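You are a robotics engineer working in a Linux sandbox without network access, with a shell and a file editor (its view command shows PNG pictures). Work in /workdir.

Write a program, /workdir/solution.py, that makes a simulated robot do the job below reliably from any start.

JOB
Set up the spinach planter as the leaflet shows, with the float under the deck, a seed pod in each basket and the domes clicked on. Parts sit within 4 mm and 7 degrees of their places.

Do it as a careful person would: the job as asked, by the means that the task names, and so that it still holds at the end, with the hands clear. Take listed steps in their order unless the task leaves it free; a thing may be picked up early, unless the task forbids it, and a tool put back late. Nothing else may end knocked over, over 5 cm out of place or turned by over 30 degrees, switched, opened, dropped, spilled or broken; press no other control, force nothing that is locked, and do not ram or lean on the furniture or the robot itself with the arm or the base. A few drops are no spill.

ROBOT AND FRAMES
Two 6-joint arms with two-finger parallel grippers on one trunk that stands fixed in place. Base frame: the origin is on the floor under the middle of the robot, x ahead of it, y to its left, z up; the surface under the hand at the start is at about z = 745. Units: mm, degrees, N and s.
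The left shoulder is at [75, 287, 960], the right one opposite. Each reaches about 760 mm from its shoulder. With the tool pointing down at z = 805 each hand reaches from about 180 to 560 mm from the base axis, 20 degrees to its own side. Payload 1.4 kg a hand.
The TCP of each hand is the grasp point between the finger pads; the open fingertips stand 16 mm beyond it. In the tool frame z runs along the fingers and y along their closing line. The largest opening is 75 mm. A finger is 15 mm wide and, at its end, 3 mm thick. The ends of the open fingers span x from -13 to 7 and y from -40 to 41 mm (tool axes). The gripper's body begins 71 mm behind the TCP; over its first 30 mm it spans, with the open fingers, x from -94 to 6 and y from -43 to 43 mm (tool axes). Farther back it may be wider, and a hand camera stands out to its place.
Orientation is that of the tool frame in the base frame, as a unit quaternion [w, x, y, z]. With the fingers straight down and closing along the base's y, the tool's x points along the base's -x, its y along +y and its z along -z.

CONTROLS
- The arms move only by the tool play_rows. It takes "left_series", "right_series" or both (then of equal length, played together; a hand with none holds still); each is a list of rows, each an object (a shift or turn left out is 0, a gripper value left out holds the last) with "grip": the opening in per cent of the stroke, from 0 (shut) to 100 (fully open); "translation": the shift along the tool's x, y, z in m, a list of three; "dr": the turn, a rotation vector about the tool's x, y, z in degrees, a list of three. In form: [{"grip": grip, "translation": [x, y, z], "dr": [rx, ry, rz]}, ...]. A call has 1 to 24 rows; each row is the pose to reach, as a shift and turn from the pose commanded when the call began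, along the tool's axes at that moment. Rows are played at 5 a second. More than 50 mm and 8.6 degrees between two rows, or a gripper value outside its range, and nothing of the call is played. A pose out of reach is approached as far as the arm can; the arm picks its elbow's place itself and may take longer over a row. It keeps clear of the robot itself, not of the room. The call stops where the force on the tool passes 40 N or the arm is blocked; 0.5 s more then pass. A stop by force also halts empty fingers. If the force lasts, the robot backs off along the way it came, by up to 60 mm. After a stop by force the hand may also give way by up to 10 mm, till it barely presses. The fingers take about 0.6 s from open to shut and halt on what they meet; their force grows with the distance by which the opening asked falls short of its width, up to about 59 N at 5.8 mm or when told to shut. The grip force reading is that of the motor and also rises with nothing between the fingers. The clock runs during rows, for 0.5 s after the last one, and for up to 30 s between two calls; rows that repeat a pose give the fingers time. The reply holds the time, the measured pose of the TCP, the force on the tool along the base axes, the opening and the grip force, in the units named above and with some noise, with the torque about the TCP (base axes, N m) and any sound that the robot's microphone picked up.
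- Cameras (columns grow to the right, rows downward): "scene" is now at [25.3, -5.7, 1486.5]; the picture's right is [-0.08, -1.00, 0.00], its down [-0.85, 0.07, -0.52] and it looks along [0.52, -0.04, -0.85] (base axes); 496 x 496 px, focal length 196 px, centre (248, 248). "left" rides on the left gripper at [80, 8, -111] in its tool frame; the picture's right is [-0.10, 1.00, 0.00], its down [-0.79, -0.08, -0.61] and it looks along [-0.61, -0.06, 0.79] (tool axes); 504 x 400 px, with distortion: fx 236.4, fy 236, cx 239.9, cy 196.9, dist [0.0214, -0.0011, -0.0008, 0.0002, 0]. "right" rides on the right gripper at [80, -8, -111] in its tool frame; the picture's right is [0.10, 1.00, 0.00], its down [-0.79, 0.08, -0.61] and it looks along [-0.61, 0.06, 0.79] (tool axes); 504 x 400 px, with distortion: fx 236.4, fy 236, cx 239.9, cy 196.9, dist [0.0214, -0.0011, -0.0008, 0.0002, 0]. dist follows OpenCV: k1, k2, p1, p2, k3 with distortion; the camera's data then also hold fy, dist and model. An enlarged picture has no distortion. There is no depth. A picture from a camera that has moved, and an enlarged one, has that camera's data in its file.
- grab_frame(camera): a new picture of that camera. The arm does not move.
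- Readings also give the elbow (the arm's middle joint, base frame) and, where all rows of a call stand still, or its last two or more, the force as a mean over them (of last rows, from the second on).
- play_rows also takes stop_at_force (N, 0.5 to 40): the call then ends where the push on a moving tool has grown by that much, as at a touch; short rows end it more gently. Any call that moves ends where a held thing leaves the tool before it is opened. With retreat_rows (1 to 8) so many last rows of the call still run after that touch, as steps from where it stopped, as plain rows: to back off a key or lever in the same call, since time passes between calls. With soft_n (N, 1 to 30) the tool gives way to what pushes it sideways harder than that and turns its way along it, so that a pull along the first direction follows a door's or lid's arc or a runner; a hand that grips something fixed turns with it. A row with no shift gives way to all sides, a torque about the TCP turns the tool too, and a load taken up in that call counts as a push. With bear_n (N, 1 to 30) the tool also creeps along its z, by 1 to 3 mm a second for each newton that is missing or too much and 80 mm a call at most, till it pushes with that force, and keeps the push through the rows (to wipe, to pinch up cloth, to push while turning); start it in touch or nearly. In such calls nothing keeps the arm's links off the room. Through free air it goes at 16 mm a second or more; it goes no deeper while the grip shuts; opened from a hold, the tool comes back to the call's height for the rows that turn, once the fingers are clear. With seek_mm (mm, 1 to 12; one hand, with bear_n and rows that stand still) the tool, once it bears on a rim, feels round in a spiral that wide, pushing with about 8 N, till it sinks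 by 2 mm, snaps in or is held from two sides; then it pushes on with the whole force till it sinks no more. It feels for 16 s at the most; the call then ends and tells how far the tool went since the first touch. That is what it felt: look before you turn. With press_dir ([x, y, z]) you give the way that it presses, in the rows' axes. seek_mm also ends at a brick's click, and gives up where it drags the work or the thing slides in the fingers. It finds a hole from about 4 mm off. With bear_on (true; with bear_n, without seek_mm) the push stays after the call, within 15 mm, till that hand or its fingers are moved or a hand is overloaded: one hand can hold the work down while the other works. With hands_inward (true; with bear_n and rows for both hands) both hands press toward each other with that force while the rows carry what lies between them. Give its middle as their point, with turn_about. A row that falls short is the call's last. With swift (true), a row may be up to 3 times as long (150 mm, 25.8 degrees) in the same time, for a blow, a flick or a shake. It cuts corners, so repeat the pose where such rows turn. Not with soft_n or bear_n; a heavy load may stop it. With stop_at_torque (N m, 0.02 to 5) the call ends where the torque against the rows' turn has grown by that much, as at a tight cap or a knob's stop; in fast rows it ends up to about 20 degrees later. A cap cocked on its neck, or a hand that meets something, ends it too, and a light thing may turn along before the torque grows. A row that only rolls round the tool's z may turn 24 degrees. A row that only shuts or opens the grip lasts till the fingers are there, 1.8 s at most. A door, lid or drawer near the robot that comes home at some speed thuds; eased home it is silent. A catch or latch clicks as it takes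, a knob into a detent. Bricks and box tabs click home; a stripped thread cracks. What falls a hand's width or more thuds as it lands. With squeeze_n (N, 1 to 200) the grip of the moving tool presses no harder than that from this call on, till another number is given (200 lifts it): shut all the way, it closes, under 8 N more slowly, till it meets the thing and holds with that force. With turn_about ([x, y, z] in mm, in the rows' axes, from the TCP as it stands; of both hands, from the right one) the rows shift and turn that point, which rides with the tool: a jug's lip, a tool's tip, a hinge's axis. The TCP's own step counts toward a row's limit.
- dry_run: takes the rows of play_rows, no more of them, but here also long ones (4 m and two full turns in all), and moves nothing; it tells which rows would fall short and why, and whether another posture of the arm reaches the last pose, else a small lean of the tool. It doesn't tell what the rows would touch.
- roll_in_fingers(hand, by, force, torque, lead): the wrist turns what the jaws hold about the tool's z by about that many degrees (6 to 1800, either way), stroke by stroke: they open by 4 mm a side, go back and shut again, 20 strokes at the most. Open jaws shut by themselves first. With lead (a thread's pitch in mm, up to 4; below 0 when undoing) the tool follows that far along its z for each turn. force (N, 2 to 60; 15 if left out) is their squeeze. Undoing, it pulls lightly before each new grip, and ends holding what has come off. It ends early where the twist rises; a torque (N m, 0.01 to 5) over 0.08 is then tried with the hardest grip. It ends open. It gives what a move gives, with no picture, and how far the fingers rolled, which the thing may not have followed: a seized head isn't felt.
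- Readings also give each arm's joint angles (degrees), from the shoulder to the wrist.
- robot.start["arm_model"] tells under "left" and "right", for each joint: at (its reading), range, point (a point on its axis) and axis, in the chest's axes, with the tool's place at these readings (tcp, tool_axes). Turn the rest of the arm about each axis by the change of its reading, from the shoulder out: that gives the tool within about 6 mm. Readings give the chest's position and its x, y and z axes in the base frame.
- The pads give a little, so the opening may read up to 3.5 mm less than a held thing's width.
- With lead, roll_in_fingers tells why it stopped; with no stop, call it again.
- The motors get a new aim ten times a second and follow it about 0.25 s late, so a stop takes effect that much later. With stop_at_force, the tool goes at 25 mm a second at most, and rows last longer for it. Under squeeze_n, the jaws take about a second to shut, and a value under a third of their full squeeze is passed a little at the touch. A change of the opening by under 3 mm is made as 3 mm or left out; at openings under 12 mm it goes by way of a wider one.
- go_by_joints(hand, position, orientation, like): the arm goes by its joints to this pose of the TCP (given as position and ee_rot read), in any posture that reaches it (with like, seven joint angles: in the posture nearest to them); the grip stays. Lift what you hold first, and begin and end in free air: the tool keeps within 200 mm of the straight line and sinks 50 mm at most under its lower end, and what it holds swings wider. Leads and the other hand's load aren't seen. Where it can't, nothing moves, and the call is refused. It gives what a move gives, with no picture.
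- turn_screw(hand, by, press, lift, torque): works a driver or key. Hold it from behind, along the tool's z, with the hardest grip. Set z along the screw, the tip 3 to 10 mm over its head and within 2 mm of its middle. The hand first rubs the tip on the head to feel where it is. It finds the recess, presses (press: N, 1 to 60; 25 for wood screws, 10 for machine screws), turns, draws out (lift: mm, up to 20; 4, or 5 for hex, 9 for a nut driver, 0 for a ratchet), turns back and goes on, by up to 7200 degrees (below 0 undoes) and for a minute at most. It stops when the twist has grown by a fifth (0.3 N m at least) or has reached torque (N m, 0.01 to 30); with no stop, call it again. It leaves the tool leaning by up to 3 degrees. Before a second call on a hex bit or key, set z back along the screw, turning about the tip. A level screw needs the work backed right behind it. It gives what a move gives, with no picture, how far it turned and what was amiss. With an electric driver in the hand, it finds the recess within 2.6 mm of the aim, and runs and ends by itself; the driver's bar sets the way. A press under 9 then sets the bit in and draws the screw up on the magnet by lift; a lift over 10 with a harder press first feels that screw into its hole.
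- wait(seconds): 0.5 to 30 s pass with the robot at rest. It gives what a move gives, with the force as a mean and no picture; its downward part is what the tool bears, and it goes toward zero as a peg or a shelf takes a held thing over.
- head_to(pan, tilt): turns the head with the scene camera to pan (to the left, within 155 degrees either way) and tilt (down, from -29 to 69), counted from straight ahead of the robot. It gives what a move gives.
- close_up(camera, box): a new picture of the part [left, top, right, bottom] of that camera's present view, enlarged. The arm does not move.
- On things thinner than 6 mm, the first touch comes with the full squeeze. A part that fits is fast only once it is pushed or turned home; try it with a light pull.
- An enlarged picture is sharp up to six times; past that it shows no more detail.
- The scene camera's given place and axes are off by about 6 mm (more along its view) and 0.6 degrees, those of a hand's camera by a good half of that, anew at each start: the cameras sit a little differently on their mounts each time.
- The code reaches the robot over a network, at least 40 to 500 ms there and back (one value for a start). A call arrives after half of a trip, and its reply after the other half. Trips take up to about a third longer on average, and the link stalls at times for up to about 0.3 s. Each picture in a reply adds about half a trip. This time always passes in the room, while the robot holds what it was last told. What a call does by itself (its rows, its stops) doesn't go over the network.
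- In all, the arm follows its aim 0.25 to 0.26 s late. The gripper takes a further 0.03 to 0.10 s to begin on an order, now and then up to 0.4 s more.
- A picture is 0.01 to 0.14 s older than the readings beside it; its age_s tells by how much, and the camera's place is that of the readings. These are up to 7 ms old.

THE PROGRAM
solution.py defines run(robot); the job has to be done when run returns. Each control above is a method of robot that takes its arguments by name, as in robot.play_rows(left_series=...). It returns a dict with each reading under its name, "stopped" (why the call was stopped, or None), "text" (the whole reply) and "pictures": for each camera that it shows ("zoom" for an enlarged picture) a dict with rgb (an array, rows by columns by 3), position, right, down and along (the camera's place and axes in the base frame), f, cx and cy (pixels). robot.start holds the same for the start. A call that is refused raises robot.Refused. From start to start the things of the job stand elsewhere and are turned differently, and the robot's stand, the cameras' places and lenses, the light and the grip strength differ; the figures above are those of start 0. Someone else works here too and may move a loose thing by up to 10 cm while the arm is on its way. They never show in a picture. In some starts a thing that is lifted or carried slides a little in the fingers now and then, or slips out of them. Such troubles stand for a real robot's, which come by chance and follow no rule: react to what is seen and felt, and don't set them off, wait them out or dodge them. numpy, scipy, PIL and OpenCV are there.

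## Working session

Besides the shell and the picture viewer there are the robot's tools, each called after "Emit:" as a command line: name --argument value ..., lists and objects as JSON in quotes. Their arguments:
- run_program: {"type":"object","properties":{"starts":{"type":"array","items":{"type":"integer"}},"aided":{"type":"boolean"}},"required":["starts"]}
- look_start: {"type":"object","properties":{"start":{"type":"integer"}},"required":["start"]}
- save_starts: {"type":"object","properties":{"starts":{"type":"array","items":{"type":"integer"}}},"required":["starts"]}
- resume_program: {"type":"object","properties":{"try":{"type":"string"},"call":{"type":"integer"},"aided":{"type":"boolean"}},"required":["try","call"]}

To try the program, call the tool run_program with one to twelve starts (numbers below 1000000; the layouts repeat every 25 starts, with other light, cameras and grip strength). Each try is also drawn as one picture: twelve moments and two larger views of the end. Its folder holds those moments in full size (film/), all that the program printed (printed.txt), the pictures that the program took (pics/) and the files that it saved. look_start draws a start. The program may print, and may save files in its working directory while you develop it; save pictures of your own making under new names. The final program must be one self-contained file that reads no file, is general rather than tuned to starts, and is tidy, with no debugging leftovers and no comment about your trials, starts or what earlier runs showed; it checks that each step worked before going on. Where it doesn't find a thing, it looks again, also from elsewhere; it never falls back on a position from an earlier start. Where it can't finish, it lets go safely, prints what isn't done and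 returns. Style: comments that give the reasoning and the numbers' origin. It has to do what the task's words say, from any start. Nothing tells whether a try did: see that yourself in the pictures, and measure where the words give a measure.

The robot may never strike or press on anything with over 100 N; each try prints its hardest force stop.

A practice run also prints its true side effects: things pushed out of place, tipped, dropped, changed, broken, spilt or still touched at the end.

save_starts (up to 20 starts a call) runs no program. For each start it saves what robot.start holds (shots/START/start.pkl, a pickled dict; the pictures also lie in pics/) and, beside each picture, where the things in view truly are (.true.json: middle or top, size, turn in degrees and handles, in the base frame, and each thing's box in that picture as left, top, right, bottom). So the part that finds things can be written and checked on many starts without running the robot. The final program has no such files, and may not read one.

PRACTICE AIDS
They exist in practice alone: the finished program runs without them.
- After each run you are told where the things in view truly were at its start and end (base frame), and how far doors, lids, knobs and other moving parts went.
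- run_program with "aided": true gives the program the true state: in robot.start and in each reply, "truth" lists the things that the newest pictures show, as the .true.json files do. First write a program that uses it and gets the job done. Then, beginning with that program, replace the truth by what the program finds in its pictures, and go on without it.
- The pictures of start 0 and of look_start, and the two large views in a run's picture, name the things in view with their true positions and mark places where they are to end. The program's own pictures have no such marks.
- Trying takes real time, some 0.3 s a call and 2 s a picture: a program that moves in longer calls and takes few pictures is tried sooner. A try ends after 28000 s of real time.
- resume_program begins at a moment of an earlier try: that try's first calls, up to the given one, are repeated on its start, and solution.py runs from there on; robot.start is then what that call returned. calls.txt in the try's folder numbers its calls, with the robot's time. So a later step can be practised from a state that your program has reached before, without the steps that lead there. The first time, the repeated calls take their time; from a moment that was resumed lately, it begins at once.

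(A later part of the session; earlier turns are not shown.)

```bash
cd /workdir && ls && wc -l src/*.py && cat build.sh && cat src/40_arm.py
```

```text
__pycache__
build.sh
dev
pics
resume.sh
runs
shots
solution.py
src
src_old
start0
   146 src/10_geometry.py
   308 src/20_vision.py
   316 src/30_shapes.py
   333 src/40_arm.py
   336 src/50_scene.py
   241 src/55_stock.py
   194 src/60_plan.py
   659 src/70_job.py
  2533 total
#!/bin/bash
# build.sh exp.py  -> dev build with an experiment's run(); build.sh dev -> full program with log; build.sh final
cd /workdir
case $1 in
 final) cat src/*.py | grep -v '# dev$' | sed 's/  # final$//' > solution.py;;
 dev) cat src/*.py dev/harness.py | grep -v '# final$' > solution.py;;
 *) cat src/*.py dev/harness.py "$@" | grep -v '# final$' > solution.py;;
esac
python3 -m py_compile solution.py && wc -l solution.py; date


# ---------------------------------------------------------------------------
# One arm: where its hand truly is, and how to bring it somewhere
# ---------------------------------------------------------------------------
FRICTION = vec(0.30, 0.65, 0.50, 0.38, 0.45, 0.42)  # degrees by which each joint stops short of its aim
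BACKLASH = 0.15  # degrees by which the arm trails the base motor; gravity takes up the other joints' play
LEAD = FRICTION + vec(BACKLASH, 0, 0, 0, 0, 0)
STIFFNESS = np.radians(vec(80, 80, 80, 10, 10, 10))  # N m per degree between aim and angle, from force readings
# Rough link masses (frame, centre, kg); they only give the shape of the sag, whose size is fitted.
MASSES = ((1, (0, 0, 132), 1.47), (2, (-50, 0, 125), 1.0), (3, (0, 0, 40), 0.47), (4, (0, 0, 20), 0.4),
          (5, (5, 0, 70), 0.7))
# The errors that are fitted at each start, as (usual value, spread): six joint offsets, the base's
# shift and tilt, the camera's shift and tilt on its mount, and the give of joints 2 to 5 per N m.
ERRORS = np.array([(0, 0.8), (0.6, 0.6), (0, 0.6), (0, 3), (0, 2), (0, 3),
                   (0, 15), (0, 12), (3, 5), (0, 0.3), (-0.7, 0.3), (0, 0.6),
                   (0, 4), (0, 4), (0, 4), (0, 0.35), (0, 0.35), (0, 0.35),
                   (0.03, 0.015), (0.005, 0.015), (0.3, 0.15), (0.5, 0.3)])
UNMODELLED = np.diag(vec(0.4, 0.4, 0.4, 0.05, 0.05, 0.05) ** 2)  # what that model leaves, mm and degrees
# The links as rows of balls: (frame, from, to, radius).
LINKS = ((1, (0, 0, 175), (0, 0, 264), 50), (2, (-60, 0, 30), (-60, 0, 245), 42),
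         (3, (0, 0, 37), (0, 0, 74), 40), (3, (-72, 0, 72), (-35, 0, 72), 37))


class Trouble(Exception):
    """A step did not work; the message says what was seen or felt."""


class BadGrip(Trouble):
    """A part cannot be seated as it sits in the fingers."""


class Caught(Trouble):
    """A part did not go down into its seat."""


def jacobian(hand, q):
    """Tool shift (mm) and turn (rad) per radian of each joint, and gravity's torque on each (N m)."""
    frames = links(hand, q)
    axes = np.array([f[:3, k] for f, k in zip(frames, (2, 1, 1, 1, 0, 2))])
    origins = np.array([f[:3, 3] for f in frames[:6]])
    torque = np.zeros(6)
    for k, centre, mass in MASSES:
        arm = apply(frames[k], centre) - origins[:k + 1]
        torque[:k + 1] += 9.81e-3 * mass * (axes[:k + 1, 1] * arm[:, 0] - axes[:k + 1, 0] * arm[:, 1])
    return np.vstack([np.cross(axes, frames[6][:3, 3] - origins).T, axes.T]), torque


def take(robot, camera, whole, points, margin):
    """A camera's whole picture, or an enlarged one of the part that shows these points."""
    if points is None:
        return View(robot.grab_frame(camera=camera)["pictures"][camera])
    pixels = np.clip(whole.project(points), 0, whole.size)
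    low, high = pixels.min(0) - margin, pixels.max(0) + margin
    size = whole.size * np.clip(((high - low) / whole.size).max(), 1 / 6, 0.98)  # sharp up to six times
    low = np.clip((low + high - size) / 2, 0, whole.size - size)
    reply = robot.close_up(camera=camera, box=[int(v) for v in np.r_[low, low + size]])
    return View(reply["pictures"]["zoom"])


class Arm:
    def __init__(self, robot, hand):
        self.robot, self.hand = robot, hand
        self.whole = View(robot.start["pictures"][hand])
        self.mount = inv(tool_of(robot.start, hand)) @ self.whole.given
        self.forget()
        self.held, self.held_doubt = None, None             # a Thing and its covariance, in the tool frame
        self.held_width = 0.0                               # the opening at which it was gripped
        self.clicks = 0                                     # how many were heard while this arm moved
        self.q = inverse(hand, tool_of(robot.start, hand))  # the motors' angles, as read
        self.aim, self.aim_known = self.q.copy(), True      # and as last commanded
        self.load = np.zeros(6)                             # the share of the aim that bears a force
        self.base_angle = self.q[0]                         # the arm's side of the base joint's play
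        self.read(robot.start)

    # -- the true pose ------------------------------------------------------
    def forget(self):
        self.errors, self.covariance, self.sightings = ERRORS[:, 0].copy(), np.diag(ERRORS[:, 1] ** 2), []
        self.local = np.eye(4)  # a further correction, which holds near one posture only

    def footing(self, errors):
        base = pose(BASE[self.hand])
        return self.local @ nudged(base, errors[6:12]) @ inv(base)

    @staticmethod
    def sag(errors, torque):
        return np.r_[0, errors[18:22], 0] * torque + vec(0, 0, 0, 0.09, 0.09, 0) * np.tanh(torque / 0.05)

    def model(self, q, errors=None, torque=None):
        e = self.errors if errors is None else errors
        torque = jacobian(self.hand, q)[1] if torque is None else torque
        return self.footing(e) @ forward(self.hand, q + e[:6] + self.sag(e, torque))

    def camera(self, q, errors=None, torque=None):
        e = self.errors if errors is None else errors
        return self.model(q, e, torque) @ nudged(self.mount, e[12:18])

    @property
    def angles(self):
        return np.r_[self.base_angle, self.q[1:]]

    @property
    def tool(self):
        return self.model(self.angles)

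    def roughly(self, T):
        """The joint angles for one tool pose or many, but for the sag of about half a degree."""
        return inverse(self.hand, inv(self.footing(self.errors)) @ T) - self.errors[:6]

    @property
    def limits(self):
        """The joints' ranges hold for the motors' angles and for the true ones."""
        return LOWEST - np.minimum(self.errors[:6], 0), HIGHEST - np.maximum(self.errors[:6], 0)

    def slack(self, q):
        """How many degrees the nearest joint is from the end of its range."""
        low, high = self.limits
        return np.nan_to_num(np.minimum(q - low, high - q).min(-1), nan=-99.0)

    def strain(self, q):
        """A cost for postures near the end of a joint's range or with a nearly straight elbow."""
        free = self.slack(q)
        return np.where(free < 2, np.inf, np.maximum(10 - free, 0) / 5 + np.maximum(40 - np.nan_to_num(q[..., 2]), 0) / 20)

    def solve(self, T, excess=0.0):
        """The joint angles that truly bring the tool to T, or near it if no joint lacks over `excess` degrees."""
        q = self.roughly(T)
        if self.slack(q) < -excess:
            raise Trouble(f"the {self.hand} hand cannot reach {T[:3, 3].round()}")
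        q = np.clip(q, *self.limits)
        return q - self.sag(self.errors, jacobian(self.hand, q)[1])

    @property
    def berth(self):
        """The posture out of the scene camera's sight; a long part is held farther out, clear of the shoulder."""
        out = 15 * bool(self.held and self.held.shape in (DECK, BAR))
        return vec(85 * SIDE[self.hand], out - 12, 100 - out, 80, 0, 0)

    @property
    def parked(self):
        return abs(self.q - self.berth).max() <= 3

    def read(self, reply):
        self.reply, self.opening = reply, reply[self.hand + "_gripper_width"]
        self.clicks += any(word in str(reply.get("heard")) for word in ("snap", "click"))
        self.moved_to(tool_of(reply, self.hand))

    def moved_to(self, T):
        q = inverse(self.hand, T)
        self.q = self.q if np.isnan(q).any() else q
        self.base_angle = float(np.clip(self.base_angle, self.q[0] - BACKLASH, self.q[0] + BACKLASH))

    def frames(self, q):
        return self.footing(self.errors) @ np.array(links(self.hand, q + self.errors[:6]))

    def link_balls(self, q):
        frames = self.frames(q)
        return np.vstack([balls_at(frames[k], np.linspace((*a, r), (*b, r), 5)) for k, a, b, r in LINKS])

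    def balls(self, q, opening, loaded=True):
        """The room that the arm, its hand and what it holds take up at these joint angles."""
        tool = self.frames(q)[6]
        held = [balls_at(tool @ self.held.pose, self.held.shape.balls)] if loaded and self.held else []
        return np.vstack([self.link_balls(q), balls_at(tool, hand_balls(round(opening)))] + held)

    def solids(self):
        """The arm and its hand as solids."""
        frames, hand = self.frames(self.angles), hand_solids(self.opening) + HAND_BACK
        solids = [box((a[0] - r, b[0] + r), (-r, r), (a[2] - r, b[2] + r)).at(frames[k]) for k, a, b, r in LINKS]
        return solids + [solid.at(self.tool) for solid in hand]

    def burden(self):
        return placed(self.held.shape, self.tool @ self.held.pose) if self.held else []

    # -- the hand camera and the calibration --------------------------------
    def look(self, points=None, margin=25):
        """A picture from the hand camera; enlarged round the given base-frame points, if any."""
        self.whole.pose = self.camera(self.angles)
        view = take(self.robot, self.hand, self.whole, points, margin)
        self.moved_to(view.given @ inv(self.mount))
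        view.pose, view.angles = self.camera(self.angles), self.angles
        view.fingers = [s.at(self.tool) for s in hand_solids(self.opening)]
        return view

    def learn(self, view, fit, truth):
        """Refit the arm's errors, given that a thing that stands at `truth` appeared at fit.pose."""
        weight = fit.seen @ np.linalg.inv(np.eye(6) + UNMODELLED @ fit.seen)
        self.sightings.append((view.angles, view.pose, fit.pose, truth, weight))
        for _ in range(2):
            H = np.diag(ERRORS[:, 1] ** -2.0)
            g = H @ (ERRORS[:, 0] - self.errors)
            for q, assumed, seen, true, weight in self.sightings:
                J, expected = self.sensitivity(q, assumed, true)
                miss = gap(expected, seen)
                weight = weight / (1 + miss @ weight @ miss / 400 * (len(self.sightings) > 4))
                H, g = H + J.T @ weight @ J, g + J.T @ weight @ miss
            self.covariance = np.linalg.inv(H)
            self.errors = self.errors + self.covariance @ g

    def sensitivity(self, q, assumed, true):
        """How a thing's apparent pose changes with each error, and that apparent pose."""
        torque = jacobian(self.hand, q)[1]
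        appears = [assumed @ inv(self.camera(q, self.errors + d, torque)) @ true
                   for d in np.vstack([np.zeros(len(ERRORS)), 0.01 * np.eye(len(ERRORS))])]
        return np.column_stack([gap(appears[0], T) for T in appears[1:]]) / 0.01, appears[0]

    def doubt(self, q, T):
        """The covariance of the apparent pose of a thing at T, seen from joint angles q."""
        J = self.sensitivity(q, self.camera(q), T)[0]
        return J @ self.covariance @ J.T + UNMODELLED

    # -- moving -------------------------------------------------------------
    def play(self, aims, grip=None):
        """Play joint aims as rows, five a second; a step that is too long for one row gets several."""
        rows = [self.aim]
        for q in aims:
            step = gap(forward(self.hand, rows[-1]), forward(self.hand, q))
            rows += list(np.linspace(rows[-1], q, 2 + int(max(norm(step[:3]) / 47, norm(step[3:]) / 8)))[1:])
        for first in range(1, len(rows), 24):
            start, series, motor = inv(forward(self.hand, self.aim)), [], self.q[0]
            for self.aim in rows[first:first + 24]:
                D = start @ forward(self.hand, self.aim)
                series.append({"translation": (D[:3, 3] / 1000).tolist(), "dr": rotvec(D).tolist()})
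                if grip is not None:
                    series[-1]["grip"] = float(np.clip(grip / 0.75, 0, 100))
                motor = np.clip(motor, self.aim[0] - FRICTION[0], self.aim[0] + FRICTION[0])
                self.base_angle = np.clip(self.base_angle, motor - BACKLASH, motor + BACKLASH)
            self.send(series)

    def send(self, series, **options):
        try:
            self.read(self.robot.play_rows(**{self.hand + "_series": series}, **options))
            stopped = self.reply["stopped"] or "out of reach" in self.reply["text"] and "a pose was out of reach"
        except self.robot.Refused as refusal:
            stopped = str(refusal)
        if self.held and self.opening < self.held_width / 2 or "left the tool" in str(stopped):
            self.held, stopped = None, "the part slipped out of the fingers"
        if stopped:
            self.aim, self.aim_known, self.load = self.q.copy(), False, np.zeros(6)
            raise Trouble(f"{self.hand} arm: {stopped}")

    def take_aim(self):
        """Rows count from the commanded pose, which a stop leaves unknown; an absolute move sets it anew."""
        T = forward(self.hand, self.q)
        x, y, z, w = Rotation.from_matrix(T[:3, :3]).as_quat().tolist()
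        self.aim, self.aim_known, self.load = self.q.copy(), True, np.zeros(6)
        try:
            self.read(self.robot.go_by_joints(hand=self.hand, position=T[:3, 3].tolist(), orientation=[w, x, y, z],
                                              like=self.reply[self.hand + "_joint angles"]))
        except self.robot.Refused:
            self.aim_known = False

    def leverage(self, q, point):
        """The shift (mm) and turn (degrees) of a point in the tool frame, per degree of each joint."""
        J = jacobian(self.hand, q)[0]
        return np.vstack([np.radians(J[:3] + np.cross(J[3:].T, forward(self.hand, q)[:3, :3] @ point).T), J[3:]])

    def bearing(self, q, push):
        """What the soft joints' aim needs on top, to carry the load or to push down with the fingertips."""
        point, weight = (self.held.middle, 9.81 * self.held.shape.mass) if self.held else (TIP, 0)
        return np.degrees(self.leverage(q, point)[2]) / 1000 * (weight - push) / STIFFNESS

    def follow(self, path, grip=None, push=0.0, rest=1, extra=0.0):
        """Bring the joints along a path, each aimed ahead of its motion by what friction costs it."""
        aims, at, way = [], self.angles, np.clip((self.aim - self.load - self.angles) / LEAD, -1, 1)
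        for q, force in zip(path, np.broadcast_to(push, len(path))):
            moving = abs(q - at) > 0.1
            way, at = np.where(moving, np.sign(q - at), way), np.where(moving, q, at)
            self.load = self.bearing(q, force)
            aims.append(at + way * (LEAD + extra * moving) + self.load)
        self.play(aims + aims[-1:] * rest, grip)

    def paced(self, corners, speed):
        """Rows along straight lines in joint space, easing in and out; speed in mm a row."""
        corners = np.array(corners)
        fine = np.vstack([np.linspace(a, b, 2 + int(abs(b - a).max() / 8)) for a, b in zip(corners, corners[1:])])
        tools = np.array([forward(self.hand, q)[:3, 3] for q in fine])
        # A row may turn by 8.6 degrees and shift by 50 mm, so a degree counts as 6 mm.
        steps = np.maximum(np.linalg.norm(np.diff(tools, axis=0), axis=1), 6 * abs(np.diff(fine, axis=0)).max(1))
        length = np.r_[0, np.cumsum(steps)]
        n = int(length[-1] / speed) + 2
        rate = np.minimum(1.0, np.minimum(np.arange(n) + 1, n - np.arange(n)) / 2)
        at = np.cumsum(rate) / rate.sum() * length[-1]
        return list(np.column_stack([np.interp(at, length, fine[:, j]) for j in range(6)]))

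    def straight(self, A, B, speed):
        """The joint path that takes the tool straight from A to B, slowing down at the end."""
        step = gap(A, B)
        n = int(max(norm(step[:3]), 3 * norm(step[3:])) / speed) + 1
        excess = 0.5 - min(self.slack(self.roughly(A)), 0)  # a joint may stand at the very end of its range
        return [self.solve(nudged(A, step * s), excess) for s in np.r_[np.arange(1, n), n - 0.4, n] / n]

    def glide(self, *poses, speed=12.0, **options):
        poses = (self.tool,) + poses
        self.follow(sum((self.straight(A, B, speed) for A, B in zip(poses, poses[1:])), []), **options)

    def back_off(self, mm):
        """Draw the hand back along its fingers, by so much or as far as the joints allow."""
        goals = [backed(self.tool, part) for part in np.linspace(mm, 0, 8)]
        self.glide(next((T for T in goals if self.slack(self.roughly(T)) > 1), goals[-1]))

    def settle(self, T, point, tolerance, tries=6):
        """Nudge joints till a point of the tool frame is where T has it, within six tolerances.

        A joint sticks till it jumps by a quarter of a degree, and lands to 0.17 degrees. So as few
        as will do are moved, and one that has stuck is aimed farther ahead the next time.
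        """
        extra = np.zeros(6)
        for _ in range(tries):
            miss = gap(self.tool @ pose(point), T @ pose(point)) / tolerance
            if norm(miss) < 1:
                return
            J, options, before = self.leverage(self.q, point) / tolerance[:, None], [], self.angles
            for joints in (list(c) for n in range(1, 7) for c in combinations(range(6), n)):
                step = np.zeros(6)
                step[joints] = np.linalg.solve(J[:, joints].T @ J[:, joints] + 0.05 * np.eye(len(joints)), J[:, joints].T @ miss)
                step = np.sign(step) * np.maximum(abs(step), 0.25)
                options.append((norm(miss - J @ step) ** 2 + (0.17 * norm(J[:, joints])) ** 2, step))
            step = min(options, key=lambda option: option[0])[1]
            self.follow([before + step], rest=0, extra=extra)
            extra = np.where((step != 0) & (abs(self.angles - before) < 0.08), extra + 0.15, 0.0)
            note("settle", miss * tolerance, step, self.angles - before)  # dev

    def grip(self, *openings, **options):
        """Move the fingers. The aims first go back to where the joints are, or these would creep meanwhile."""
        self.load = self.bearing(self.q, 0)
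        self.play([self.q + self.load])
        for _ in range(3):
            self.send([{"grip": float(np.clip(opening / 0.75, 0, 100))} for opening in openings], **options)
            openings, force = openings[-1:], self.reply[self.hand + "_gripper_force"]
            note("fingers", openings, self.opening, force)  # dev
            if abs(self.opening - openings[0]) < 2 or force > 0.5 * min(options.get("squeeze_n", 40), 40):
                return
```

```bash
cd /workdir && cat src/70_job.py
```

```text
# ---------------------------------------------------------------------------
# The job
# ---------------------------------------------------------------------------
ATTEMPTS = 24
# After a part has caught on a rim it is aimed anew, then off to each side in turn, in shares of its play.
DITHER = np.array([(0, 0, 0), (0, 0, 0), (1, 0, 0), (-1, 0, 0), (0, 1, 0), (0, -1, 0)])


class Job:
    def __init__(self, robot):
        self.arms = {hand: Arm(robot, hand) for hand in HANDS}
        self.robot, self.scene = robot, None
        self.origin = None  # the pose from which the last part was taken
        self.letdowns = []  # the spots at which picking or setting down has failed
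        self.tried = []     # the grasps that were used for the present seat

    # -- getting about ------------------------------------------------------
    def travel(self, arm, goal, opening=None, margin=22, park_other=True):
        """Take an arm to these joint angles by a clear route, the other arm out of the way."""
        other = self.arms[OTHER[arm.hand]]
        if park_other:
            self.park(other)
        if not arm.aim_known:
            arm.take_aim()
        way = route(arm, goal, max(opening or 0, arm.opening), self.scene.room(more=other.solids() + other.burden()), margin)
        note("route", arm.hand, len(way), [forward(arm.hand, q)[:3, 3].round() for q in way[1:]]) if arm.held else 0  # dev
        arm.follow(arm.paced(way, 30 if arm.held else 40), opening)

    def park(self, arm):
        arm.local = np.eye(4)
        if not arm.parked:
            self.travel(arm, arm.berth, margin=35, park_other=False)

    def check(self, seat=None):
        for arm in self.arms.values():
            self.park(arm)
        return self.scene.check(seat)

    # -- getting to know the scene and the arms -----------------------------
    def prepare(self):
        for arm in self.arms.values():
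            arm.follow(arm.paced([arm.q, arm.berth], 40))
        self.scene = Scene(self.robot)
        for arm in self.arms.values():
            for _ in range(3):
                if self.calibrate(arm):
                    break
            else:
                raise Trouble(f"the {arm.hand} hand's camera does not show the tank")

    def calibrate(self, arm):
        """Look at the tank from the postures that tell most about the arm's errors, and fit those."""
        scene, tank = self.scene, self.scene.tank
        decks = [thing for thing in scene.loose if thing.shape is DECK]
        target = Group([(TANK, np.eye(4))] + [(DECK, inv(tank) @ deck.pose) for deck in decks])
        middle, room, postures = apply(tank, (40, 0, 50)), scene.room(), []
        arm.forget()
        for roll, side, lean, distance in product((-100, -50, 0, 50, 100), (-30, 0, 30), (-40, -20, 0, 20), (260, 340)):
            R = turn(Z * heading(middle - BASE[arm.hand])) @ turn(vec(side, lean, 0)) @ tool_axes(roll)
            q = inverse(arm.hand, pose(middle - R @ (arm.mount[:3, 3] + distance * unit(vec(-0.25, 0, 1))), R))
            if arm.slack(q) > 8 and room.gaps(arm.balls(q, 75)).min() > 45:
                postures.append((q, arm.sensitivity(q, arm.camera(q), tank)[0] / vec(0.6, 0.6, 0.6, 0.15, 0.15, 0.15)[:, None]))
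        for _ in range(min(11, len(postures))):
            gains = [np.linalg.slogdet(np.eye(6) + J @ arm.covariance @ J.T)[1] - 0.004 * abs(q - arm.q).max() for q, J in postures]
            self.travel(arm, postures.pop(int(np.argmax(gains)))[0], 75, margin=45)
            view, starts = arm.look(), [tank]
            if len(arm.sightings) < 3:
                rolled = [pose(view.eye, turn(view.pose[:3, 2] * roll)) @ shifted(tank, -view.eye) for roll in range(-8, 9, 2)]
                starts = [T for T, _ in sorted((slide(view, target, T, 40, 2) for T in rolled), key=lambda s: -s[1])[:3]]
            prior = np.linalg.inv(4 * arm.doubt(view.angles, tank))
            fit = max((Fit(view, target, tank, prior, T, (8, 6, 4, 2.5, 2, 2)) for T in starts), key=lambda f: f.count)
            note("calib", arm.hand, fit.count, round(fit.support, 2), round(fit.weakest, 2), gap(tank, fit.pose))  # dev
            if fit.support > 0.7:
                arm.learn(view, fit, tank)
            if len(arm.sightings) == 7:
                break
        # All this is void if someone has moved the tank or the deck meanwhile.
        self.check()
        scene.survey()
        moves = [gap(tank, scene.tank)] + [gap(deck.pose, scene.last_seen[DECK]) for deck in decks]
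        note(arm.errors, moves)  # dev
        return len(arm.sightings) >= 5 and all(norm(move[:3]) < 1.5 for move in moves)

    # -- looking ------------------------------------------------------------
    def find_again(self, arm, thing):
        """The part as the hand camera shows it now; its neighbours are listed anew as well."""
        scene, shape, found = self.scene, thing.shape, []
        long = shape in (DECK, BAR, POST)
        view = arm.look(None if long else thing.middle + corners((-60, -60, 0), (60, 60, 1)), 0)
        if not long or shape is POST and thing.pose[2, 2] < 0.5:
            found = scene.search(view, thing)
        same = [t for t, quality in found if t.shape is shape and quality > 0.55 + norm(t.middle - thing.middle) / 400]
        same.sort(key=lambda t: norm(t.middle - thing.middle))
        if not same:  # what is long, or has no wood behind it, is found by its edges alone
            view.blockers = scene.before(thing)
            prior = spread((1.5, 1.5, 1), (0.6, 0.6, 1)) if scene.in_holder(thing) else spread((8, 8, 1.5), (0.5, 1, 2) if long else 2)
            start = thing.pose if long else slide(view, shape, thing.pose, 12 * view.scale(thing.middle))[0]
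            fit = Fit(view, shape, thing.pose, prior, start, (8, 6, 4, 2.5, 2))
            note("edges", shape.name, round(fit.support, 2), round(fit.weakest, 2), fit.count, gap(thing.pose, fit.pose), off_truth(shape, fit.pose))  # dev
            same = by_its_cap(view, thing) or [Thing(shape, fit.pose)] * (fit.weakest > 0.35 if long else fit.support > 0.7)
        if same and shape is DOME:
            same[0] = Thing(DOME, by_its_rim(view, same[0].pose))
        keep("again", view, shape, same[0].pose if same else thing.pose, arm)  # dev
        note("again", [(round(q, 2), off_truth(t.shape, t.pose)) for t, q in found])  # dev
        if not same:
            raise Trouble(f"the {shape.name} is not where it was seen")
        scene.loose.remove(thing)
        for neighbour in [t for t, quality in found if quality > 0.8] + same[:1]:
            scene.merge(neighbour)
        return same[0]

    def still_there(self, arm, thing):
        """A last look from close by, as someone may have moved the part."""
        view = arm.look(thing.points if thing.shape not in (DECK, BAR, POST) else None)
        view.blockers = self.scene.before(thing)
        fit = Fit(view, thing.shape, thing.pose, spread(1.5, 1.5 if thing.shape is not POST else 0.5), reaches=(8, 5, 3, 2))
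        keep("close", view, thing.shape, fit.pose, arm)  # dev
        note("close", round(fit.support, 2), round(fit.weakest, 2), fit.count, round(fit.surprise, 1), gap(thing.pose, fit.pose), off_truth(thing.shape, fit.pose))  # dev
        if fit.support < 0.45 and not by_its_cap(view, thing):
            raise Trouble(f"the {thing.shape.name} is no longer under the hand")

    def see_held(self, arm, view, close):
        """Refit the held part's pose in the fingers, from `close` by or from the head.

        Mostly the part is where it was gripped, and the picture adds little. It is taken to have
        slid or swung between the pads only if its edges fit clearly better so.
        """
        shape, tool, error = arm.held.shape, arm.tool, 0.3 if close else 0.7  # mm to which the view knows the tool
        model = Rim(arm.held.pose[1, :2]) if shape is DOME else shape
        expected, axes, pad = tool @ arm.held.pose, np.kron(np.eye(2), tool[:3, :3]), tool @ pose(PAD)
        still = axes @ arm.held_doubt @ axes.T + np.linalg.inv(spread(error, error / 5))
        depth = depth_doubt(view, expected[:3, 3])
        if shape is DOME:  # its pinched rim is neither quite round nor flat, and its smooth wall creeps on the pads
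            depth = depth + np.linalg.inv(spread(0.8, 1.3))
            still = still + axes @ np.diag(vec(2.5, 0, 2.5, 0, 0, 0) ** 2) @ axes.T
        fit = best = Fit(view, model, expected, np.linalg.inv(still + depth), reaches=(5, 3, 2, 2))
        keep("held", view, shape, fit.pose, arm) if fit.samples < (12 if shape is POST else 20) else 0  # dev
        if fit.samples < (12 if shape is POST else 20):
            note("held unseen", fit.samples, off_truth(shape, expected))  # dev
            return
        starts, reach = [(expected, (14, 10, 6, 4, 2.5, 2))], 1
        if fit.weakest < 0.5:
            coarse, reach = view.coarse(pad[:3, 3], 1.0), 2
            swung = [pad @ pose(R=turn(Y * degrees)) @ inv(pad) @ expected for degrees in range(-40, 41, 4)]
            tried = sorted((slide(coarse, shape, T, 14 * coarse.scale(pad[:3, 3])) for T in swung), key=lambda s: -s[1])
            starts += [(T, (6, 4, 2.5, 2)) for T, _ in tried[:3]] + [(T, starts[0][1]) for T in swung[::2] if shape is DOME]
        slid = still + reach ** 2 * np.linalg.inv(spread_about(pad, expected, (5, 1, 5), (3, 8, 3)))
        other = max((Fit(view, model, expected, np.linalg.inv(slid + depth), *start) for start in starts),
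                    key=lambda f: (f.support + f.weakest) * min(f.samples / fit.samples + 0.3, 1) - f.surprise / 100)
        note("held", round(fit.support, 2), round(fit.weakest, 2), fit.count, round(fit.surprise, 1), gap(expected, fit.pose), "slid", round(other.support, 2), round(other.weakest, 2), gap(expected, other.pose), off_truth(shape, fit.pose))  # dev
        better = other.support + other.weakest > fit.support + fit.weakest + 0.3 or fit.surprise > other.surprise + 12
        # A post mirrors the wood, so that even its true pose fits only fairly.
        doubtful = fit.support < 0.4 if shape is POST else close or fit.support < 0.6 or fit.weakest < 0.25
        if better and doubtful and other.support > 0.75 and other.count > fit.samples / 2:
            best = other
            note("TAKEN as slid", off_truth(shape, best.pose))  # dev
        keep("held", view, shape, best.pose, arm)  # dev
        if best.support > 0.5:
            T, doubt = best.with_doubt(still if best is fit else slid, UNMODELLED + depth)
            arm.held, arm.held_doubt = Thing(shape, inv(tool) @ T), axes.T @ doubt @ axes
        elif shape not in (DECK, BAR, POST) and fit.samples >= 30 and (shape is DOME or max(fit.support, other.support) < 0.35):
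            raise BadGrip(f"the {shape.name} is not seen where the fingers should have it")
        if shape is DOME and angle(arm.held.pose[:3, 2], tool[:3, :3].T @ expected[:3, 2]) > 6:
            raise BadGrip("the dome has tipped in the fingers")

    def backdrop(self, shape):
        """The solids against which a held part's edges are not trusted."""
        return [] if shape in (DECK, BAR, DOME) else self.scene.solids()

    def glance_at_held(self, arm):
        """By the hand's own camera, which cannot make out what is right before it, as a post's top is."""
        points = arm.held.points
        view = arm.look(apply(arm.tool, np.vstack([points[points[:, 2] > -60], PAD])))
        view.fingers += self.backdrop(arm.held.shape)
        self.see_held(arm, view, True)

    def take_bearings(self, arm):
        """The calibration leaves up to 3 mm. The hand camera's sight of the planter removes that, for this posture."""
        tank = self.scene.tank
        if arm.camera(arm.angles)[2, 3] < tank[2, 3] + TANK_HEIGHT + 30:  # from so low the rim does not show
            return
        view = arm.look()
        view.blockers, doubt = arm.burden(), 4 * arm.doubt(view.angles, tank)
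        fit = Fit(view, self.scene.planter(), tank, np.linalg.inv(doubt), reaches=(8, 6, 4, 2.5, 2))
        keep("bearings", view, TANK, fit.pose, arm)  # dev
        before = arm.tool @ pose(PAD)  # dev
        if fit.support > 0.65 and fit.count > 40:
            arm.local = tank @ inv(fit.with_doubt(doubt, depth_doubt(view, apply(arm.tool, PAD), 0.004))[0]) @ arm.local
        note("bearings", round(fit.support, 2), round(fit.weakest, 2), fit.count, gap(before, arm.tool @ pose(PAD)), arm.held and off_truth(arm.held.shape, arm.tool @ arm.held.pose))  # dev
        if fit.support < 0.3 and fit.samples > 60:
            raise Trouble("the tank is not under the hand")

    def oversee(self, arm):
        """By the scene camera: how far the tank has been moved, and where a long part is beside it."""
        scene = self.scene
        view = scene.tank_view(np.vstack([solid.points for solid in arm.burden()] + [arm.tool[:3, 3]]))
        view.blockers = arm.solids() + arm.burden()
        moved = scene.find_tank(view) if len(Trace(view, scene.planter(), scene.tank).points) > 50 else 0.0
        if arm.held and arm.held.shape in (DECK, BAR):
            view.blockers, view.fingers = scene.assembly(TANK.walls), arm.solids()
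            self.see_held(arm, view, False)
        elif arm.held:  # dev
            view.blockers, view.fingers = scene.assembly(), arm.solids()  # dev
            keep("over", view, arm.held.shape, arm.tool @ arm.held.pose, arm)  # dev
        return moved

    # -- picking ------------------------------------------------------------
    def plan(self, seat, things, gently=True):
        """The best (arm, thing, grasp, stance) for bringing one of these things to a seat.

        If there is none, the fingers may push the small parts beside it out of their way, and come
        20 mm into the upright wall that stands for the leaflet, which truly leans back.
        """
        scene, best, limit = self.scene, None, np.inf
        grasps = [g._replace(cost=g.cost + 2 * sum(alike(g.pose, T) for T in self.tried)) for g in grasps_of(seat.shape)]
        small = [] if gently else [thing for thing in scene.loose if thing.shape in (BASKET, POD, DOME)]
        places = {hand: placing(arm, seat, scene.tank, grasps, scene.room()) for hand, arm in self.arms.items()}
        picks = [(arm, thing, picking(arm, thing, grasps, scene.room(small + [thing], clutter_back=0 if gently else 20)))
                 for arm in self.arms.values() for thing in things]
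        for arm, thing, pick in picks:
            limit, i = best_grasp(pick, places[arm.hand], limit)
            if i is not None:
                best = arm, thing, grasps[i], pick.best(i)
        # A part that lies the wrong way up for both hands is passed from one to the other. Which height
        # the first hand takes decides whether the second has room, so each height is tried.
        own, heights = np.array([g.cost for g in grasps]) / 2 + 8, np.round([apply(g.pose, PAD)[2] / 8 for g in grasps])
        for arm, thing, pick in picks if isinstance(seat.shape, Lathe) and limit > 14 else ():
< truncated lines 230-388 >
... arm, T, allowed):
        """Lower the part to T; the soft arm stops short where it catches."""
        arm.glide(self.tool_for(arm, T), speed=6)
        if arm.held.shape in (DECK, BAR):  # a long part swings in the fingers instead
            self.oversee(arm)
        note("lower", np.round(self.miss(arm, T), 1), arm.reply[arm.hand + "_force"], off_truth(arm.held.shape, arm.tool @ arm.held.pose))  # dev
        return self.miss(arm, T)[1] > allowed

    def lower(self, arm, seat, T):
        # A dome that stops on its basket's rim, 7 mm short, slips on once it is let go or pressed.
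        # So does a post that binds 30 mm or more deep in its socket; pulling it out would drag the tank.
        allowed = max(4.5 + 6.5 * (seat.shape is DOME or seat.play > 5), (seat.rim or 0) - 30 - (T - seat.pose)[2, 3])
        if self.catches(arm, T, allowed) or self.miss(arm, T)[0] > seat.play + 4:
            aside, short = self.miss(arm, T)
            raise Caught(f"the {seat.shape.name} ended {short:.0f} mm above and {aside:.0f} mm beside its place")

    def wiggle(self, arm, tool):
        """Two small circles, bearing on a rim with 2 or 3 N: a part drops in from 3 mm off."""
        steps = np.arange(19)
        radii = 4 * np.minimum(1, np.minimum(steps + 1, steps[::-1]) / 3)
        arm.follow([arm.solve(shifted(tool, turn(Z * 40 * k) @ X * r)) for k, r in zip(steps, radii)])
        note("wiggled", gap(tool, arm.tool), arm.held and off_truth(arm.held.shape, arm.tool @ arm.held.pose))  # dev

    def line_up(self, arm, seat, gate):
        long = seat.shape in (DECK, BAR)
        tolerance = vec(seat.play / 2, seat.play / 2, 2, 0.6 if long else 1, 1, 0.3 if long else 5)
        for _ in range(3):
            arm.settle(self.tool_for(arm, gate), arm.held.pose[:3, 3], tolerance)
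            moved = self.oversee(arm)
            note("lined", np.round(self.miss(arm, gate), 1), round(moved, 1))  # dev
            if moved > 8:
                raise Trouble("the tank has been moved")
            if not 0.7 * seat.play < self.miss(arm, gate)[0] < 8:
                break
        if self.miss(arm, gate)[0] > seat.play + 2 or self.miss(arm, gate)[1] > 5:
            raise Trouble(f"the {seat.shape.name} does not come into line")

    def place(self, arm, seat, aside):
        if not self.orient(arm, seat) and isinstance(seat.shape, Lathe):
            arm = self.hand_over(arm, seat)
        if self.orient(arm, seat):
            self.travel(arm, self.lookout(arm, seat))
            self.glance_at_held(arm)
            self.oversee(arm)
        way = self.orient(arm, seat)
        if not way:
            raise BadGrip(f"the {seat.shape.name} sits askew in the fingers")
        note("place", "q", arm.q.round(), way)  # dev
        self.insert(arm, seat._replace(pose=shifted(seat.pose, aside), gates=[shifted(T, aside) for T in seat.gates]), *way)

    def insert(self, arm, seat, drop, opening):
        """Bring the held part down through its gates, and let go `drop` mm above its seat."""
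        gates = seat.gates
        self.travel(arm, arm.solve(self.tool_for(arm, shifted(gates[0], HOVER * Z))), margin=8)
        arm.glide(self.tool_for(arm, gates[0]), speed=8)
        if seat.play < 5:
            if seat.shape not in (DECK, BAR) and abs(seat.pose[0, 3]) < 50:  # these hide the tank from the hand camera
                self.take_bearings(arm)
            self.line_up(arm, seat, gates[0])
        for above, gate in zip(gates, gates[1:]):
            self.lower(arm, seat, shifted(above, (gate - above)[2, 3] * Z))
            self.line_up(arm, seat, gate)
        if seat.rim:
            past = shifted(seat.pose, max(seat.rim - 6, drop) * Z)
            if self.catches(arm, past, 3):
                self.wiggle(arm, self.tool_for(arm, past))
            if seat.rim - 14 > drop:
                self.lower(arm, seat, shifted(seat.pose, (seat.rim - 14) * Z))
        self.lower(arm, seat, shifted(seat.pose, drop * Z))
        self.let_go(arm, opening)

    def let_go(self, arm, opening):
        """The fingers first open just a little, so that a part that was under strain stays between them."""
        self.scene.last_seen[arm.held.shape], self.scene.left, arm.held = arm.tool @ arm.held.pose, arm.burden(), None
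        arm.grip(min(arm.opening + 5, opening), opening)
        arm.back_off(STANDOFF)

    def click_home(self, seat, allowed):
        """Press a dome down with shut fingertips till it clicks, which takes about 15 N.

        Returns False, without pressing, if its top stands more than `allowed` mm high: it is askew then.
        """
        def askew():
            arm.glide(shifted(tool, -4 * Z), speed=5)
            note("touch", arm.hand, arm.q.round(), gap(tool @ pose(TIP), arm.tool @ pose(TIP)), in_tank(DOME, scene.tank @ seat.pose))  # dev
            return (apply(arm.tool, TIP) - apply(tool, TIP))[2] > allowed

        scene, top = self.scene, seat.shape.height * Z
        # At a lean of 10 degrees the push runs through the wrist's axis. The lower corner of the tips touches.
        tips = [grasp_at(top, tool_axes(0, lean), 0, abs(lean - 10) / 15, TIP) for lean in range(5, 41, 5)]
        room = scene.room()
        choices = [(tip.cost + stances.best(i).cost, arm, stances.best(i).tool) for arm in self.arms.values()
                   for stances in [Stances(arm, DOME, scene.tank @ seat.pose, tips, room, 20, [(3, 0, 0)])] for i, tip in enumerate(tips)]
        _, arm, tool = min(choices, key=lambda choice: choice[0])
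        if tool is None:
            raise Trouble("no way to press the dome")
        tool = inv(scene.tank) @ shifted(tool, -3 * Z)
        self.travel(arm, arm.solve(scene.tank @ shifted(tool, 25 * Z)), 0)
        if self.oversee(arm) > 8:
            raise Trouble("the tank has been moved")
        self.take_bearings(arm)
        tool, clicks = scene.tank @ tool, arm.clicks
        arm.glide(shifted(tool, 6 * Z), speed=8)
        arm.settle(shifted(tool, 6 * Z), TIP, vec(1.5, 1.5, 2, 3, 3, 5))
        if askew():
            self.wiggle(arm, shifted(tool, -2 * Z))
            if askew():
                arm.glide(shifted(tool, 25 * Z))
                return False
        q = arm.solve(shifted(tool, -2 * Z))
        for forces in ((4, 8, 12, 15), (18,), (21,), (24,), (27,)):
            arm.follow([q] * len(forces), push=forces)
            note("push", forces[-1], gap(tool @ pose(TIP), arm.tool @ pose(TIP)), arm.reply[arm.hand + "_force"], off_truth(seat.shape, scene.tank @ seat.pose))  # dev
            if arm.clicks > clicks:
                break
        arm.follow([q] * 3, push=np.array([2, 1, 0]) * forces[-1] / 3, rest=0)
        arm.glide(shifted(tool, 25 * Z))
        return True

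    def lift_off(self, seat):
        """Take a dome that sits askew off its basket and set it down. The pod keeps it near its seat."""
        scene = self.scene
        arm, _, grasp, stance = self.plan(seat, [Thing(DOME, scene.tank @ shifted(seat.pose, 3 * Z))])
        self.travel(arm, arm.solve(backed(stance.tool, STANDOFF)), stance.opening)
        if self.oversee(arm) > 3:
            raise Trouble("the tank has been moved")
        self.take(arm, DOME, grasp, stance.tool, 8)
        arm.glide(shifted(stance.tool, 35 * Z), speed=6)
        self.put_down(arm)

    # -- when things go wrong -----------------------------------------------
    def draw_back(self):
        """Free the hands: empty ones back along the fingers, one that holds a part upwards."""
        for arm in sorted(self.arms.values(), key=lambda arm: bool(arm.held)):
            if not arm.parked:
                if not arm.held and arm.opening > 3 and arm.reply[arm.hand + "_gripper_force"] > 4:
                    arm.grip(arm.opening + 14)
                up = rise_of(Thing(arm.held.shape, arm.tool @ arm.held.pose), self.scene.room()) if arm.held else 0
                if up and arm.slack(arm.roughly(shifted(arm.tool, up * Z))) > 1:
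                    arm.glide(shifted(arm.tool, up * Z), speed=8)
                else:
                    arm.back_off(50)

    def put_down(self, arm):
        """Set the held part down: a long one back where it came from if that is free, others
        on a free spot of the board that is well within reach, upright if they can be."""
        scene, shape = self.scene, arm.held.shape
        arm.local, home = np.eye(4), [self.origin] * (shape in (DECK, BAR, POST))
        axes = [self.origin[:3, :3]] if shape in (DECK, BAR) else [
            turn(Z * yaw) @ turn(Y * tilt) for tilt in POSTURES[shape][::-1 if shape is POST else 1]
            for yaw in range(0, 360, 45 if tilt % 180 else 360)]
        near = self.origin[:3, 3] if home else BASE[arm.hand] + 330 * X
        spots = sorted(apply(scene.board.pose, [(x, y, 0) for x in range(-120, 131, 50) for y in range(-330, 331, 55)]),
                       key=lambda spot: norm(spot - near))
        poses = [pose(spot - R @ shape.middle * (1, 1, 0) - (shape.balls[:, :3] @ R[2] - shape.balls[:, 3]).min() * Z, R)
                 for R in axes for spot in spots]
        room = scene.room()
        for T in home + poses:
            in_holder = T is self.origin and scene.in_holder(Thing(shape, T))
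            free = in_holder or room.gaps(balls_at(T, shape.balls))[2:].min() > (2 if T is self.origin else 25)
            if free and self.letdowns_at(T[:3, 3]) < 2:
                at = inv(scene.tank) @ T
                spot = Seat(shape, at, [shifted(at, 45 * Z)], 1.7, (2, 5), 40) if in_holder else Seat(shape, at, [shifted(at, 15 * Z)], 8, (2, 5, 8))
                way = self.orient(arm, spot)
                if way:
                    self.letdowns.append(T[:3, 3])
                    self.insert(arm, spot, *way)
                    return self.letdowns.pop()
        raise Trouble(f"no free spot for the {shape.name}")

    # -- the leaflet's steps ------------------------------------------------
    def seats(self):
        """The seats in the leaflet's order. Each is worked out from how the parts before it have come to sit."""
        def seat(shape, T, heights, play, drops, rim=None):
            return Seat(shape, T, [shifted(T, height * Z) for height in heights], play, drops, rim)

        def fitted(shape):
            return [thing.pose for thing in self.scene.fitted if thing.shape is shape]

        yield seat(FLOAT, pose((0, FLOAT_Y, FLOOR_Z)), (70, 16), 2.5, (2, 4, 7), 13)
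        # The deck goes over the float's rod first, wherever that stands, and then into the tank's rim.
        rod = apply(fitted(FLOAT)[0], FLOAT.height * Z) - FLOAT_Y * Y
        yield Seat(DECK, pose(LEDGE_Z * Z), [pose(rod + 4 * Z), pose((0, 0, TANK_HEIGHT + 4))], 1.4, (0, 3), 8)
        # Each arm fills the row from its far end, so that it need not reach over what is there.
        holes = [level(fitted(DECK)[0] @ pose(y * Y), 0) for y in HOLES_Y]
        for T in holes[::-1]:
            yield seat(BASKET, shifted(T, BASKET_Z * Z), (44,), 4, (3, 5, 7, 9))
        for T in holes[::-1]:
            yield seat(POD, shifted(T, POD_Z * Z), (55,), 4, (4, 7, 10, 13, 17, 22))
        for T in holes:
            yield seat(DOME, shifted(T, DOME_Z * Z), (22, 10), 2.2, (-2,))
        for y in (SOCKET_Y, -SOCKET_Y):
            yield seat(POST, pose((0, y, POST_Z)), (55,), 1.7, (2, 5), 50)
        left, right = (apply(T, POST.height * Z) for T in fitted(POST))
        yield seat(BAR, pose((left + right) / 2 * (1, 1, 0) + BAR_Z * Z, turn(Z * (heading(left - right) - 90))), (29,), 1.5, (2, 5))

    def carrier(self):
        return next((arm for arm in self.arms.values() if arm.held), None)

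    def clicks(self):
        return sum(arm.clicks for arm in self.arms.values())

    def aim(self, seat, caught):
        """How far beside its seat a part is aimed: a dome at its basket, and any part by turns."""
        under = [thing.pose - seat.pose for thing in self.scene.fitted if thing.shape is BASKET and seat.shape is DOME]
        rounds, step = divmod(caught, len(DITHER))
        return seat.play * DITHER[step] * (1, 2.5)[rounds % 2] + min([D[:3, 3] * (1, 1, 0) for D in under], key=norm, default=0)

    def fill(self, seat):
        """Bring a part into its seat and see that it is there, taking what happens as it comes."""
        caught, failures, presses, lifts, clicks, upset, self.tried = 0, 0, 0, 0, self.clicks(), None, []
        for _ in range(ATTEMPTS):
            try:
                if upset:
                    self.draw_back()
                    if self.carrier() and not isinstance(upset, Caught):
                        self.check()
                upset = None
                if not self.carrier():
                    thing, failures = self.check(seat), 0
                    if thing and (seat.shape is not DOME or self.clicks() > clicks):
                        return self.scene.accept(thing)
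                    if thing and presses < 2 and self.click_home(seat, 3.2 + 0.6 * lifts):
                        presses += 1
                    elif thing:
                        lifts, presses = lifts + 1, 0
                        self.lift_off(seat)
                    if thing:
                        continue
                    self.scene.survey()
                    self.pick(seat)
                    clicks, presses = self.clicks(), 0
                if failures < (6 if seat.shape is POST else 4):
                    self.place(self.carrier(), seat, self.aim(seat, caught))
                else:  # a new grip may go better
                    self.put_down(self.carrier())
            except (Trouble, ValueError) as trouble:
                print(f"{trouble}; trying again")
                dev_trace(trouble)  # dev
                caught, upset = caught + isinstance(trouble, Caught), trouble
                failures += 6 if isinstance(trouble, BadGrip) else 1
        raise Trouble(f"a {seat.shape.name} is still not in its place")

    def give_up(self):
        """Leave nothing in the fingers and the hands clear, as far as that can be done."""
        for _ in range(8):
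            try:
                self.draw_back()
                while self.carrier():
                    self.put_down(self.carrier())
                for arm in self.arms.values():
                    self.park(arm)
                return
            except (Trouble, ValueError) as trouble:
                print(trouble)


def run(robot):
    job = Job(robot)
    try:
        dev_start(job) or job.prepare()  # dev
        job.prepare()  # final
        for seat in job.seats():
            if dev_skip(job, seat):  # dev
                continue  # dev
            job.fill(seat)
        print("The planter is set up.")
    except Trouble as trouble:
        print(f"Giving up: {trouble}.")
        print("Not done:", ", ".join(shape.name for shape in job.scene.wanted) if job.scene else "everything")
        if job.scene:
            job.give_up()
```

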